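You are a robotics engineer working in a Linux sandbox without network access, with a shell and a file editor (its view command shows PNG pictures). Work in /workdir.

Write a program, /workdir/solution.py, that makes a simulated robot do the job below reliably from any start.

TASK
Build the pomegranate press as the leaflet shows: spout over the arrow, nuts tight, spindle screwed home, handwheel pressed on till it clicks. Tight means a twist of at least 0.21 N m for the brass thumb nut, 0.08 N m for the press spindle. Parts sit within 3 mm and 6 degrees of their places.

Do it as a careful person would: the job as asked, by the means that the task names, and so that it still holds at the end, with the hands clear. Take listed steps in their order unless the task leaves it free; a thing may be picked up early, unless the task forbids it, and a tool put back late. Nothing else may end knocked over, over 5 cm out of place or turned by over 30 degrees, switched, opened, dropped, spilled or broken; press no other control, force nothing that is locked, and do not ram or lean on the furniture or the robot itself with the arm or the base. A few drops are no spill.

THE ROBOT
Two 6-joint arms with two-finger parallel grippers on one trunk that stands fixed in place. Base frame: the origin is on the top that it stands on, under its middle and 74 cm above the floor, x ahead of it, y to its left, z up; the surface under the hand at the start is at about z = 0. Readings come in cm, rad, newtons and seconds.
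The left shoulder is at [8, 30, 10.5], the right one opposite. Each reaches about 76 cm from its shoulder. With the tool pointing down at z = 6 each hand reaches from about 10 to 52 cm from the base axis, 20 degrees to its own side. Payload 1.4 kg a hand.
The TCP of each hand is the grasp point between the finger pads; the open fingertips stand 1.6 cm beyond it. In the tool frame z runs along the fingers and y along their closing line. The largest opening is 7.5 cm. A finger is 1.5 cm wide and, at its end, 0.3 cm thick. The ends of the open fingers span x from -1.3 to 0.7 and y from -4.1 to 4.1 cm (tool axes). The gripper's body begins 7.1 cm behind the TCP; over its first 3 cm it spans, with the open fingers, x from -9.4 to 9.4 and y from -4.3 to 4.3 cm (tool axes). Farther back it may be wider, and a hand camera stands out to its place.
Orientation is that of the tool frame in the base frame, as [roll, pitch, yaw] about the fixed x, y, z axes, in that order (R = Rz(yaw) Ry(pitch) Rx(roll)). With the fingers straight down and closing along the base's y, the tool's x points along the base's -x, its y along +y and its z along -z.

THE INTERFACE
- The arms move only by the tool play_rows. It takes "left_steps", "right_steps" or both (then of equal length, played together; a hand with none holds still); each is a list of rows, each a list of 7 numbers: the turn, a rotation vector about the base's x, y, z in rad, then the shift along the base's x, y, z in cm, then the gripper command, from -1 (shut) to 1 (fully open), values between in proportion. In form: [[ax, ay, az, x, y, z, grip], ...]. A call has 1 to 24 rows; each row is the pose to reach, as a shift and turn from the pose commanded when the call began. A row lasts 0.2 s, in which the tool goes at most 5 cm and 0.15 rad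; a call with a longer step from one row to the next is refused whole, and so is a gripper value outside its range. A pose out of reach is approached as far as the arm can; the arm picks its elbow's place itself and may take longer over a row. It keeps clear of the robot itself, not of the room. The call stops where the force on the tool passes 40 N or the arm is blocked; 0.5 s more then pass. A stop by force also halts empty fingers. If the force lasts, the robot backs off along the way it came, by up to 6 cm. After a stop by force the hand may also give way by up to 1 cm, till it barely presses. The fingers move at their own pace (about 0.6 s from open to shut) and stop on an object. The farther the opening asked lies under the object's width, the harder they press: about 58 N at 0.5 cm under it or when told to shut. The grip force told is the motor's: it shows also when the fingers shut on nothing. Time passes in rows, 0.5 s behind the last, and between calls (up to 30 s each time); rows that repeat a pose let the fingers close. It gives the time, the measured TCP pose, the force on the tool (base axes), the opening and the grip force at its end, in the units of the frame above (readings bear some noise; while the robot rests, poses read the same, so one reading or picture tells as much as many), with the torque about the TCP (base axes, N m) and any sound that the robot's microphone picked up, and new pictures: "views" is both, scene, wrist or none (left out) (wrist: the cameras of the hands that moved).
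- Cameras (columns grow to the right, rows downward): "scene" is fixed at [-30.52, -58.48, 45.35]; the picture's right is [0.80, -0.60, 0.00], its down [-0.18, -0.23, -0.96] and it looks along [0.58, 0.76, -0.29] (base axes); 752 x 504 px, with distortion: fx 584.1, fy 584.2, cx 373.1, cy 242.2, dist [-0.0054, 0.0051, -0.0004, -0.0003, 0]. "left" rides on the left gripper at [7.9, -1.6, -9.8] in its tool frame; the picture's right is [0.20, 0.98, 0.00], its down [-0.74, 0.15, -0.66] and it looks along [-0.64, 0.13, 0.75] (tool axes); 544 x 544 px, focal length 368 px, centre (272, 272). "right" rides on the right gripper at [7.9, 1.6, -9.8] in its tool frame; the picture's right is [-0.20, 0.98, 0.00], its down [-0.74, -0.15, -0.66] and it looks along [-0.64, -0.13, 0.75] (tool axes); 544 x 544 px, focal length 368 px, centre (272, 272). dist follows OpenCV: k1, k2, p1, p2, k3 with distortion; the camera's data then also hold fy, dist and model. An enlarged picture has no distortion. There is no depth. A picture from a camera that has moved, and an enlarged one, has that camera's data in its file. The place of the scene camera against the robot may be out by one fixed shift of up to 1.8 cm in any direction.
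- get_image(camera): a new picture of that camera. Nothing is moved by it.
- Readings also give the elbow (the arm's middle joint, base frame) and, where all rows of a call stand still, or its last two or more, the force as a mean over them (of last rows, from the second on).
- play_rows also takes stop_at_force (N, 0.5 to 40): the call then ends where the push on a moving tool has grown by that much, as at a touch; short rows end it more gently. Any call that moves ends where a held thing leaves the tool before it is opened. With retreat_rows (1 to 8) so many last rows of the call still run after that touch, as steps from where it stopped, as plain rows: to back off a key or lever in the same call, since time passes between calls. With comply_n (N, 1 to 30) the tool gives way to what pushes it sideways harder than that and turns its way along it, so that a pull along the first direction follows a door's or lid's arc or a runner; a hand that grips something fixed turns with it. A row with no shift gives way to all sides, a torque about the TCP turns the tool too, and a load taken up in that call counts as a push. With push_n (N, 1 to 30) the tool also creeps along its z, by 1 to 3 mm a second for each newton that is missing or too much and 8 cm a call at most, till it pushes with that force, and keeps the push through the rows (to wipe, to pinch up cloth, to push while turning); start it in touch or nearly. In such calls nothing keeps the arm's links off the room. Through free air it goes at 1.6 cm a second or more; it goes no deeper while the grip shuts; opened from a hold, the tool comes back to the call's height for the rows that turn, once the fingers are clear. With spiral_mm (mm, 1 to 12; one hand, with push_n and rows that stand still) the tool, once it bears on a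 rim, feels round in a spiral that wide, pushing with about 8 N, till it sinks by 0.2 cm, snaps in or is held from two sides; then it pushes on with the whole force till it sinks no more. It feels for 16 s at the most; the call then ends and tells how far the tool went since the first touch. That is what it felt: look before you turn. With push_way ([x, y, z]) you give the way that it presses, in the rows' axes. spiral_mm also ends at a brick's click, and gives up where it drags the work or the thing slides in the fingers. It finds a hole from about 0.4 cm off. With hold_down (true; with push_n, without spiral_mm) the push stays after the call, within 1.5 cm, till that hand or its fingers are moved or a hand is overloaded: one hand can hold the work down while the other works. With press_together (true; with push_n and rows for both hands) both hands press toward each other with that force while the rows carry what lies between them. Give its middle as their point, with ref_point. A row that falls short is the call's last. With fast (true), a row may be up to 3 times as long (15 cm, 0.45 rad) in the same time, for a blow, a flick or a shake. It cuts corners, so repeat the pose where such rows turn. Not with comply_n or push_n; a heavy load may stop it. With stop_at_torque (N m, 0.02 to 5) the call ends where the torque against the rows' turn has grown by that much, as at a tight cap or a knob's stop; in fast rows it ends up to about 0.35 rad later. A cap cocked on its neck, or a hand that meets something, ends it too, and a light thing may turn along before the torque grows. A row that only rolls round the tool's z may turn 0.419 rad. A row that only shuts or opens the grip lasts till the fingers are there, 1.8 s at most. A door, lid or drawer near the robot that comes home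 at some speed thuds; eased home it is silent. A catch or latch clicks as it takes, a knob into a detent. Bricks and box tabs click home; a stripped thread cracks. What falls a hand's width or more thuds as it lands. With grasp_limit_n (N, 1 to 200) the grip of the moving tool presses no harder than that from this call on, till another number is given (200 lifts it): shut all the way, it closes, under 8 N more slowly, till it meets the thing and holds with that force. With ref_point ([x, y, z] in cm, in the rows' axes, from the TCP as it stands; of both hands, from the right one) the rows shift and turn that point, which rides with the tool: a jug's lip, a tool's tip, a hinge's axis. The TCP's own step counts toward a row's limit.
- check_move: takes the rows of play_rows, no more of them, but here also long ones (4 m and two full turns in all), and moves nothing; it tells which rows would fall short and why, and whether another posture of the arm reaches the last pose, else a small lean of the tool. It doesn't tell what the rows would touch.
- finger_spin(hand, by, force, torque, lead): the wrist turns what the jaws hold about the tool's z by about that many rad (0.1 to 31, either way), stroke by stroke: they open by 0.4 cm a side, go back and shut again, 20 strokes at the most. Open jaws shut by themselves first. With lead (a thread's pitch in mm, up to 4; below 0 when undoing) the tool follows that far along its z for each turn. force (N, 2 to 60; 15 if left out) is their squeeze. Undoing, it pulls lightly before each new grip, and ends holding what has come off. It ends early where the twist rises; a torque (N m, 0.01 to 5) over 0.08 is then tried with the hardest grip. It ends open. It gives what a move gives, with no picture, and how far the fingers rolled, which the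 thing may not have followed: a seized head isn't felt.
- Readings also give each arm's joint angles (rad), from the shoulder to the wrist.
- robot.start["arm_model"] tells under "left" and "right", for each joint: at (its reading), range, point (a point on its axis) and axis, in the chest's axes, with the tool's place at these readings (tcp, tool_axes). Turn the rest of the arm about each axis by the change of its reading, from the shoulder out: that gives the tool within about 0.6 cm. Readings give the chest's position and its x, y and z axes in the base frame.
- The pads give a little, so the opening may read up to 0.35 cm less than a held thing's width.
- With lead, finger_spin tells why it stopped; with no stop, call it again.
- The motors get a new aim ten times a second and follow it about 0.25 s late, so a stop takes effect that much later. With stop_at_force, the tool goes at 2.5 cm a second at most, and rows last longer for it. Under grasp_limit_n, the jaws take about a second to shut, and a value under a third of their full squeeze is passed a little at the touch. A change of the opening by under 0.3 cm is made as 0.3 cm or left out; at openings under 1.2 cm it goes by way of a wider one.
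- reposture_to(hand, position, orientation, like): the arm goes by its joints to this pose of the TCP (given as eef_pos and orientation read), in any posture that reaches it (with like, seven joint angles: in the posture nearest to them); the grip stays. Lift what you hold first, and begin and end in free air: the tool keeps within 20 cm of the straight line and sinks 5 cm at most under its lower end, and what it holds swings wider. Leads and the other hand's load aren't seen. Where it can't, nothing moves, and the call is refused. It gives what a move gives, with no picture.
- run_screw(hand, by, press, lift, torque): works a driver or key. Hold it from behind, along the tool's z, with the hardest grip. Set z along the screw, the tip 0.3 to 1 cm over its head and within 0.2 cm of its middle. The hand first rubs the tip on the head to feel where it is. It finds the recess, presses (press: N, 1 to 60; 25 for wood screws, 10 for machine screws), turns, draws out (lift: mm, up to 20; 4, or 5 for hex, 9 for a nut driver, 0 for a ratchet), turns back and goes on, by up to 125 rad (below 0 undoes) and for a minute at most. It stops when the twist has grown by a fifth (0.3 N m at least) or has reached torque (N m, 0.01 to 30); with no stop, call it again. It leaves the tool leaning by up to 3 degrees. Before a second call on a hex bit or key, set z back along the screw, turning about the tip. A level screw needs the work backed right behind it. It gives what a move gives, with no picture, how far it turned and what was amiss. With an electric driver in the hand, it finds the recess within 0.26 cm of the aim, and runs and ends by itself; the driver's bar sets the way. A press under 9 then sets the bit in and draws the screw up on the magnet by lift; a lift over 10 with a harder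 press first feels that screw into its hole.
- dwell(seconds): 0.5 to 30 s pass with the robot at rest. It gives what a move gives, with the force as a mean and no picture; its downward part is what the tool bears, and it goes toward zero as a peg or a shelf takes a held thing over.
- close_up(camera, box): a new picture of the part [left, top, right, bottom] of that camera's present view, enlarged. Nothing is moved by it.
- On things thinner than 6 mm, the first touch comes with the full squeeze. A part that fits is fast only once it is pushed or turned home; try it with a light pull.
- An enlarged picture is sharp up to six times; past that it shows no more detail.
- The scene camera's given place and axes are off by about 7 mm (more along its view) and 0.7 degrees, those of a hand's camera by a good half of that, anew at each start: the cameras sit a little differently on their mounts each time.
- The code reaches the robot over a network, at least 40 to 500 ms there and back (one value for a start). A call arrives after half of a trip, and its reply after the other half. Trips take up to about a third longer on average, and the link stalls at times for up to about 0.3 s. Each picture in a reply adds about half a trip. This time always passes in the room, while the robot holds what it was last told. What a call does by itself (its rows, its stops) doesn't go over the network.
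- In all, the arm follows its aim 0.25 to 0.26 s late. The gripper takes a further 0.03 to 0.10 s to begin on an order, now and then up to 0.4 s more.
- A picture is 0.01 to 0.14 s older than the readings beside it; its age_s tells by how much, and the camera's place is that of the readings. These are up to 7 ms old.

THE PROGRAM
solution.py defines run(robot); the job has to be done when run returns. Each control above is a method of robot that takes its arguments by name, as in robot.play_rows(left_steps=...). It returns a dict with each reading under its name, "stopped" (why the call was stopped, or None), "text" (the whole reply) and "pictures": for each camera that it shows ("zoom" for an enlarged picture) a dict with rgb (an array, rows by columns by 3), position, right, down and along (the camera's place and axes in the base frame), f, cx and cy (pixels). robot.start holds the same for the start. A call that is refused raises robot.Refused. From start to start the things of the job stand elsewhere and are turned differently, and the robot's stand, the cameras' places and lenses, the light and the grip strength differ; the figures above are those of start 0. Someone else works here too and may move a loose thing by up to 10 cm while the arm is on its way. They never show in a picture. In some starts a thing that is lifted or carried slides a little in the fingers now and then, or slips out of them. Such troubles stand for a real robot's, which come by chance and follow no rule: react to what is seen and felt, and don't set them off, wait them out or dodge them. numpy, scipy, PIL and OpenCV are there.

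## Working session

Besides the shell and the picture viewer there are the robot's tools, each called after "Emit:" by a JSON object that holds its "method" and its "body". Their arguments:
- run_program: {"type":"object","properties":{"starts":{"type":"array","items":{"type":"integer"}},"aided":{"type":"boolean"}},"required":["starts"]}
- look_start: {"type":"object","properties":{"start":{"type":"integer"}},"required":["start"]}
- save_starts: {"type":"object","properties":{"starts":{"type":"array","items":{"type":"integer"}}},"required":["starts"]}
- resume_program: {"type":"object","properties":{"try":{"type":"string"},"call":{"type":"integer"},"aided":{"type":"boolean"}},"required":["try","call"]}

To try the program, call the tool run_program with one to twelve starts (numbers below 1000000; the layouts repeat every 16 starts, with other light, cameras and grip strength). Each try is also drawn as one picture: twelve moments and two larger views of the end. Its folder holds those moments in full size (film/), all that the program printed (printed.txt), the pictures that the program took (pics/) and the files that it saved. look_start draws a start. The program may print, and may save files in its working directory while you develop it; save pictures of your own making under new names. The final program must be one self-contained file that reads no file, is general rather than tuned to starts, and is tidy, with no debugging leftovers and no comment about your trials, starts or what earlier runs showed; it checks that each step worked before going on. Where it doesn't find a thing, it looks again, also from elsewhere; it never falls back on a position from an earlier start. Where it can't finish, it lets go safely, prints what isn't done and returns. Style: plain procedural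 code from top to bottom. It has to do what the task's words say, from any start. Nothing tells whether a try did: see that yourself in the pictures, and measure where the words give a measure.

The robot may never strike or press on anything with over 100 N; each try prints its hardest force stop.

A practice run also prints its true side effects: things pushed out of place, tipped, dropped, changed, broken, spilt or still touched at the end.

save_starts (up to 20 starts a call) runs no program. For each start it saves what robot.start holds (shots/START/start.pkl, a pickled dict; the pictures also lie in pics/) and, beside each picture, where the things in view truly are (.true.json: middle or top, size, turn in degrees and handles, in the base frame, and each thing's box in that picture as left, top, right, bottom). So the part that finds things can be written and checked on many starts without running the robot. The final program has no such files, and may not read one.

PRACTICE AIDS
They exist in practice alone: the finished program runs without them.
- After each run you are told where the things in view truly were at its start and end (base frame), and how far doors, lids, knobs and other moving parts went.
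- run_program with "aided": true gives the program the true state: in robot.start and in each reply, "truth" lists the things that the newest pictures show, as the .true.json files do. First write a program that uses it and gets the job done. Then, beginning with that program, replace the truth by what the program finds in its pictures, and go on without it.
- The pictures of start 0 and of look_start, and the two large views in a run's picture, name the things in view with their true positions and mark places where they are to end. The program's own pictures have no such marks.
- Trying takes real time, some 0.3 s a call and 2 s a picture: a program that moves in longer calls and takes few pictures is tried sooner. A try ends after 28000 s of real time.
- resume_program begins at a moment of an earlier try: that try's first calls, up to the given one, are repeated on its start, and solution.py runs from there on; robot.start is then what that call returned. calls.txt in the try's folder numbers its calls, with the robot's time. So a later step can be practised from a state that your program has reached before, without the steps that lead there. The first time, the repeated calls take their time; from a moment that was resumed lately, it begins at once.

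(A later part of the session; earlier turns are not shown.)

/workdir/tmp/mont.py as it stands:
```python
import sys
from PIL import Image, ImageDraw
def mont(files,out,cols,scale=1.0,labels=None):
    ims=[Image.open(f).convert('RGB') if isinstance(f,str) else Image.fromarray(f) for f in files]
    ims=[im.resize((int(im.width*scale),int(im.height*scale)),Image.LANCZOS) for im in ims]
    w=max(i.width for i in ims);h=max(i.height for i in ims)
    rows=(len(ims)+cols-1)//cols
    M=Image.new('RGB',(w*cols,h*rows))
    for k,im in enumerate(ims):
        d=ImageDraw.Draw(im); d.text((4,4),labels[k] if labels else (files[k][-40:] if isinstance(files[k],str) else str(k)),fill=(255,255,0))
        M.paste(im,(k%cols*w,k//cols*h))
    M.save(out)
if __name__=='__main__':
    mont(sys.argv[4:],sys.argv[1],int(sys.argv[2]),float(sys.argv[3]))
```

View /workdir/tmp/m.png

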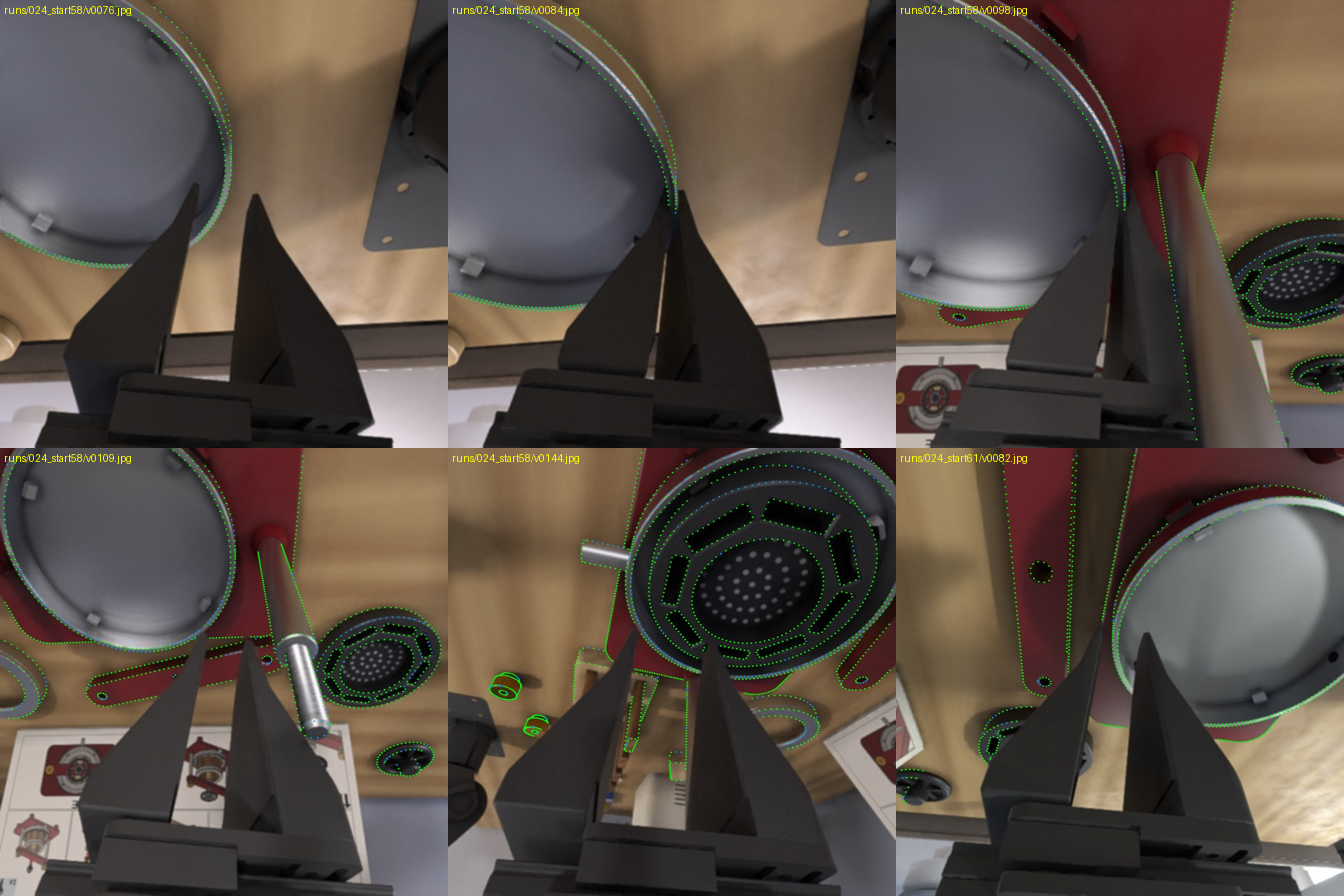

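```bash
cd /workdir && for s in 48 49 50 51 52 53 54 57 58 59 61; do grep -E "plan pan|in hand" runs/024_start$s/notes.txt | head -2 | cut -d' ' -f2- | tr '\n' ' ' | cut -c1-150; echo; done; echo 51; grep -vE "settle" runs/024_start51/notes.txt | awk '/plan wheel/{f=1} f' | cut -c1-200 | head -16; echo 53;  grep -vE "settle" runs/024_start53/notes.txt | awk -F: '$1>=326' | cut -c1-260 | head -40
```

```text
plan pan 0 1.11 0.49 grasp [ 0.   -0.    3.14  0.17  6.86  2.1 ] False in hand [ 0.01  0.    0.   -0.24 -0.    0.06] 0.28 

plan pan 0 1.03 0.43 grasp [ 0.   -0.    0.   -0.17  6.86  2.1 ] False in hand [-0.   -0.   -0.   -0.2   0.01  0.1 ] 0.30 

plan pan 0 1.26 0.49 grasp [-0.   -0.   -0.26 -1.94 -6.58  2.1 ] False in hand [-0.    0.    0.03 -0.06 -0.01 -0.06] 0.31 

plan pan 0 1.14 0.52 grasp [ 0.   -0.    3.14  0.17  6.86  2.1 ] False in hand [ 0.01  0.    0.   -0.17 -0.02  0.05] 0.26 

plan pan 0 1.20 0.50 grasp [ 0.   -0.    1.05 -6.03  3.28  2.1 ] False in hand [-0.   -0.   -0.   -0.36  0.03 -0.06] 0.32 

plan pan 0 1.32 0.58 grasp [ 0.   -0.    1.05 -6.03  3.28  2.1 ] False in hand [-0.01 -0.   -0.   -0.34  0.02  0.  ] 0.31 

plan pan 0 1.15 0.50 grasp [ 0.   -0.    3.14  0.17  6.86  2.1 ] False in hand [-0.   -0.01  0.   -0.32 -0.02  0.  ] 0.32 

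plan pan 0 1.25 0.49 grasp [ 0.   -0.    1.05 -6.03  3.28  2.1 ] False in hand [ 0.   -0.   -0.   -0.35  0.02  0.12] 0.31 

plan pan 0 1.27 0.45 grasp [ 0.   -0.    1.31 -6.67  1.61  2.1 ] False in hand [ 0.   -0.01 -0.   -0.49  0.01  0.02] 0.31 

plan pan 0 1.05 0.45 grasp [ 0.   -0.    3.14  0.17  6.86  2.1 ] False in hand [-0.   -0.    0.01 -0.29 -0.01 -0.02] 0.32 

plan pan 0 1.03 0.45 grasp [ 0.   -0.    3.14  0.17  6.86  2.1 ] False in hand [ 0.01  0.01  0.   -0.19 -0.02  0.03] 0.24 

51
1025: plan wheel 0 2.32 1.35 grasp [ 0.   -0.7   0.   -0.62  0.    2.34] False
1028: fits wheel:0.95/152/1.1
1030: fits wheel:0.94/154/1.3
1039: fits wheel:0.92/179/2.4
1043: before grip [ 0.   -0.01 -0.   -0.43 -0.01 -0.3 ]
1046: fits wheel:0.87/159/4.0
1046: in hand [-0.   -0.    0.   -0.14 -0.   -0.28] 2.31
1047: TROUBLE the wheel sits badly in the hand  
1047: DUMP state1047.pkl trouble
1048: TROUBLE there is no room to put the wheel down  
1048: DUMP state1048.pkl trouble
1049: TROUBLE there is no room to put the wheel down  
1049: DUMP state1049.pkl trouble
1050: TROUBLE there is no room to put the wheel down  
1050: DUMP state1050.pkl trouble
1051: SAYS the left forearm leant on something, up to 29 N 
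53
326: sink 0.30 [-0.03 -0.1   0.09] [ 0.02 -0.02 -0.05] T[27.0, 25.0, 8.6] y-44.0 t0 F[1.8, 0.1, 4.5] M[0.02, 0.05, -0.01] w0.71
327: sink 0 [ 0.09 -0.09 -0.09] [ 0.02 -0.01  0.02] T[27.0, 25.0, 8.6] y-44.0 t0 F[0.8, 1.4, 0.3] M[-0.04, 0.03, 0.05] w0.71
330: fits base:0.97/118/2.2 bar:0.98/15/1.7 !rack:0.52/11/0.3 block:0.82/46/1.6 pan:0.99/89/1.8 floor:0.90/70/1.5 hoop:0.90/70/0.6 stave:0.94/85/1.4 stave:0.98/89/1.1 stave:0.86/67/0.5 stave:0.94/57/0.7 stave:0.93/53/0.2 spind:0.89/32/0.4 washe:0.78/60/0.9 was
330: RESULT stave [-0.09  1.17 -0.04] [-0.05 -0.01 -0.1 ] T[27.0, 25.0, 8.6] y-44.0 t0 T[30.1, 28.1, 5.3] y-135.0 t0
330: DUMP state0330.pkl stave
330: plan stave 0 1.88 0.74 grasp [ 0.   -0.35  0.   -0.36  0.    7.2 ] False
333: fits !rack:0.31/60/1.8 block:0.78/13/2.3 !stave:0.08/78/1.4 spind:0.89/71/2.6 nut:0.95/51/0.8 !stave:0.25/64/1.9
333: TROUBLE the stave is not where it was T[14.3, 11.7, 4.3] y-81.0 t0 
333: DUMP state0333.pkl trouble
336: fits rack:0.71/92/1.2 block:0.96/34/0.3 hoop:0.88/36/2.7 !stave:0.07/47/0.2 spind:0.67/52/1.2 nut:0.93/57/2.4 washe:0.79/29/1.5 !stave:0.24/47/1.8
338: fits rack:0.66/125/1.8 !stave:0.18/61/0.4 spind:0.92/55/3.5 nut:0.99/29/1.4 !stave:0.10/51/2.7
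340: fits base:0.77/35/0.9 rack:0.63/60/0.7 block:1.00/46/1.1 hoop:0.94/51/1.0 !stave:0.03/37/0.0 spind:0.62/54/1.4 nut:0.88/75/1.8 washe:1.00/64/1.4 washe:0.96/64/0.6
342: fits base:0.88/23/0.7 rack:0.58/121/1.1 block:0.91/83/2.3 !pan:0.58/10/0.6 hoop:0.83/60/0.7 !stave:0.13/37/0.6 spind:0.68/42/0.5 nut:0.99/82/0.8 washe:0.85/64/0.2 washe:0.88/64/1.0
342: detect stave 0.70 [15.68 11.1   0.5 ]
342: fits base:0.88/23/0.7 rack:0.58/121/1.1 block:0.91/83/2.3 !pan:0.58/10/0.6 hoop:0.83/60/0.7 !stave:0.13/37/0.6 spind:0.68/42/0.5 nut:0.99/82/0.8 washe:0.85/64/0.2 washe:0.88/64/1.0 stave:0.74/51/0.5
342: plan stave 0 1.78 0.69 grasp [ 0.   -0.35  0.   -0.36  0.    7.2 ] False
345: fits rack:0.61/100/4.7 !block:0.44/51/0.6 !hoop:0.51/45/6.1 !spind:0.29/27/0.5 !nut:0.49/54/1.3 washe:0.79/64/5.2 washe:0.65/60/2.3 stave:0.87/78/4.1
347: fits rack:0.59/95/1.4 block:0.81/52/1.5 !hoop:0.45/41/2.8 !spind:0.44/24/0.4 !nut:0.46/49/1.3 washe:0.78/59/0.8 washe:0.78/60/1.9 stave:0.85/78/1.7
353: fits !rack:0.49/82/2.1 block:0.66/50/1.9 hoop:0.80/38/2.9 !spind:0.46/10/0.2 !nut:0.49/45/0.6 washe:0.75/59/0.5 washe:0.80/60/1.5 stave:0.84/97/2.0
353: before grip [-0.   -0.   -0.    0.01  0.11 -0.03]
356: fits rack:0.64/115/1.0 block:0.94/53/1.2 hoop:0.88/44/1.8 spind:0.69/43/2.0 washe:0.85/60/1.2 washe:0.86/60/0.8 stave:0.99/76/1.3
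356: in hand [-0.   -0.01  0.   -0.02 -0.02 -0.02] 0.71
359: fits base:0.97/217/1.4 bar:0.94/47/0.6 pan:1.00/60/1.4 floor:0.94/91/1.1 hoop:0.81/76/2.7 stave:0.95/40/1.9 stave:0.91/34/0.5 stave:0.91/33/0.5 stave:0.97/47/0.3 stave:0.90/47/0.6 stave:0.96/37/0.4 !wheel:0.07/56/0.0 nut:0.96/46/0.5 stave:0.92/75/0.4
361: fits base:0.98/201/1.2 bar:0.99/50/0.8 pan:1.00/56/1.2 floor:0.89/91/1.0 hoop:0.82/74/1.4 stave:0.92/35/0.9 stave:0.97/36/1.1 stave:0.88/27/0.4 stave:0.95/47/0.3 stave:0.79/47/0.5 stave:0.98/38/0.6 !wheel:0.06/58/0.1 nut:0.94/46/0.1 stave:0.95/75/0.5
361: line up [-0.17 -0.02 -0.1 ] [ 0.19 -0.07  0.04] T[30.5, 23.7, 17.6] y0.0 t1
363: fits base:0.97/212/1.9 bar:0.97/50/0.6 pan:1.00/61/1.2 floor:0.87/91/0.6 hoop:0.85/72/1.2 stave:0.95/41/0.4 stave:1.00/38/1.4 stave:0.90/31/0.2 stave:0.96/47/0.4 stave:0.83/47/0.4 stave:0.93/34/0.4 !wheel:0.07/58/0.1 nut:0.95/58/0.6 stave:0.97/75/0.3
363: line up [ 0.17  0.39 -0.01] [-0.02  0.07 -0.22] T[30.3, 23.8, 17.3] y0.0 t1
365: fits base:0.98/211/2.0 bar:0.94/50/0.8 pan:1.00/61/1.1 floor:0.90/91/0.7 hoop:0.87/72/0.7 stave:0.94/40/0.4 stave:1.00/38/1.1 stave:0.91/31/0.2 stave:0.96/47/0.4 stave:0.87/47/0.2 stave:0.93/36/0.4 !wheel:0.07/58/0.1 nut:0.95/58/0.6 stave:1.00/75/0.3
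365: line up [0.07 0.13 0.03] [-0.03  0.07 -0.11] T[30.3, 23.8, 17.4] y0.0 t1
367: fits base:0.90/188/0.5 bar:0.93/38/0.4 pan:0.96/159/0.9 floor:0.77/132/1.1 hoop:0.90/66/0.7 stave:0.97/94/1.5 stave:0.94/51/1.1 stave:0.94/95/1.0 stave:0.93/59/0.4 stave:0.92/53/0.5 stave:1.00/19/0.3 !wheel:0.07/50/0.1 nut:1.00/35/0.2 stave:0.97/47/0.4
367: line up [-0.06  0.46 -0.11] [-0.05  0.02 -0.04] T[30.2, 23.8, 10.1] y0.0 t1
368: sink 0.10 [-0.17  0.08 -0.2 ] [-0.06 -0.02 -0.01] T[30.2, 23.8, 9.1] y0.0 t1 F[2.1, 0.3, 1.5] M[-0.01, 0.06, 0.0] w0.71
369: sink 0.30 [-0.23 -0.21 -0.16] [-0.02 -0.06  0.1 ] T[30.2, 23.7, 8.6] y0.0 t1 F[2.3, -1.0, 5.6] M[-0.03, 0.01, -0.03] w0.71
370: sink 0 [-0.23 -0.2  -0.16] [-0.05 -0.07  0.02] T[30.2, 23.7, 8.6] y0.0 t0 F[-1.6, 2.1, -1.5] M[-0.03, -0.02, -0.03] w0.71
373: fits base:0.92/210/1.3 bar:0.94/35/0.3 pan:0.97/104/1.1 floor:0.84/125/1.2 hoop:0.90/74/0.5 stave:0.96/78/1.4 stave:0.92/53/0.5 stave:0.95/77/1.0 stave:0.94/59/0.5 stave:0.94/52/1.1 stave:0.97/26/0.9 !wheel:0.07/56/0.1 nut:0.97/39/1.0 stave:0.95/42/0.5
373: RESULT stave [ 0.39 -0.37 -0.48] [-0.05 -0.03 -0.01] T[30.2, 23.7, 8.6] y0.0 t0 T[30.1, 28.1, 5.3] y-135.0 t0
373: DUMP state0373.pkl stave
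373: plan stave 0 1.95 0.72 grasp [ 0.   -0.52  0.   -0.42  0.    7.13] False
376: fits !rack:0.12/60/0.7 block:0.83/35/2.6 spind:0.80/81/1.2 nut:0.92/84/1.0 !stave:0.13/78/4.0
376: TROUBLE the stave is not where it was T[18.9, 12.4, 4.3] y-81.0 t0 
```

```bash
cd /workdir && python tmp/mont.py tmp/m.png 3 0.55 runs/024_start53/v0{333,336,376,381}.jpg runs/024_start53/v0359.jpg $(ls runs/024_start51/film/* | tail -1); ls runs/024_start51/film; grep THINGS runs/024_start53/notes.txt;  grep -E "plan stave" runs/024_start53/notes.txt | cut -c1-30 | tr '\n' ' '; grep -E "fits.*rack" runs/024_start53/notes.txt | sed 's/: fits.* \(!*rack:[^ ]*\).*/ \1/; s/: fits \(!*rack:[^ ]*\).*/ \1/' | tr '\n' ' ' | cut -c1-1500
```

```text
00_0s.png
01_61s.png
02_127s.png
03_205s.png
04_324s.png
05_503s.png
06_690s.png
07_900s.png
08_1110s.png
09_1378s.png
10_1706s.png
11_2002s.png
100: THINGS base 31.7 27.6 9.9 a-91; leaflet 63.6 27.1 13.9 a-91; housing 43.4 -23.9 5.0 a-91; rack 19.7 0.6 1.0 a99; bar 43.8 26.3 0.8 a96; pan 29.2 48.4 1.0 a-91; floor 45.5 47.4 0.7 a2; hoop 43.0 5.8 1.1 a0; block 49.0 -7.1 1.4 a8; plunger 43.6 61.8 4.2 a0; wheel 45.4 47.7 1.1 a0; nut 47.6 21.9 0.7 a0; nut 18.9 -11.2 0.6 a0; spindle 28.6 -7.2 1.2 a164 L pics 45
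156: plan stave 0 4.27 0.66 gr 189: plan stave 0 4.35 0.70 gr 214: plan stave 0 2.27 0.64 gr 243: plan stave 0 2.02 0.67 gr 270: plan stave 0 2.10 0.69 gr 297: plan stave 0 2.01 0.74 gr 330: plan stave 0 1.88 0.74 gr 342: plan stave 0 1.78 0.69 gr 373: plan stave 0 1.95 0.72 gr 159 !rack:0.62/14/2.8 162 !rack:0.57/18/2.2 168 !rack:0.54/30/2.2 171 !rack:0.64/17/2.5 191 rack:0.83/15/0.6 193 rack:1.00/18/2.3 196 rack:1.00/19/1.7 199 rack:1.00/17/1.4 217 rack:0.69/121/2.0 219 rack:0.68/131/2.7 222 rack:0.62/125/0.7 225 rack:0.61/137/1.5 246 rack:0.76/84/1.4 248 rack:0.71/110/0.4 251 rack:0.74/114/2.3 254 rack:0.73/114/1.1 273 rack:0.64/69/2.6 275 rack:0.61/76/1.8 278 rack:0.64/104/2.1 282 rack:0.64/77/1.7 300 rack:0.54/81/2.6 303 rack:0.55/84/1.4 307 rack:0.58/120/3.0 311 rack:0.57/78/2.2 314 rack:0.90/21/1.2 317 rack:1.00/15/0.8 330 !rack:0.52/11/0.3 333 !rack:0.31/60/1.8 336 rack:0.71/92/1.2 338 rack:0.66/125/1.8 340 rack:0.63/60/0.7 342 rack:0.58/121/1.1 342 rack:0.58/121/1.1 345 rack:0.61/100/4.7 347 rack:0.59/95/1.4 353 !rack:0.49/82/2.1 356 rack:0.64/115/1.0 376 !rack:0.12/60/0.7 379 rack:0.67/94/1.1 381 rack:0.64/101/1.6 383 rack:0.56/105/1.7 385 !rack:0.37/103/2.4 387 rack:0.67/90/1.2 387 rack:0.67/90/1.2 
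```

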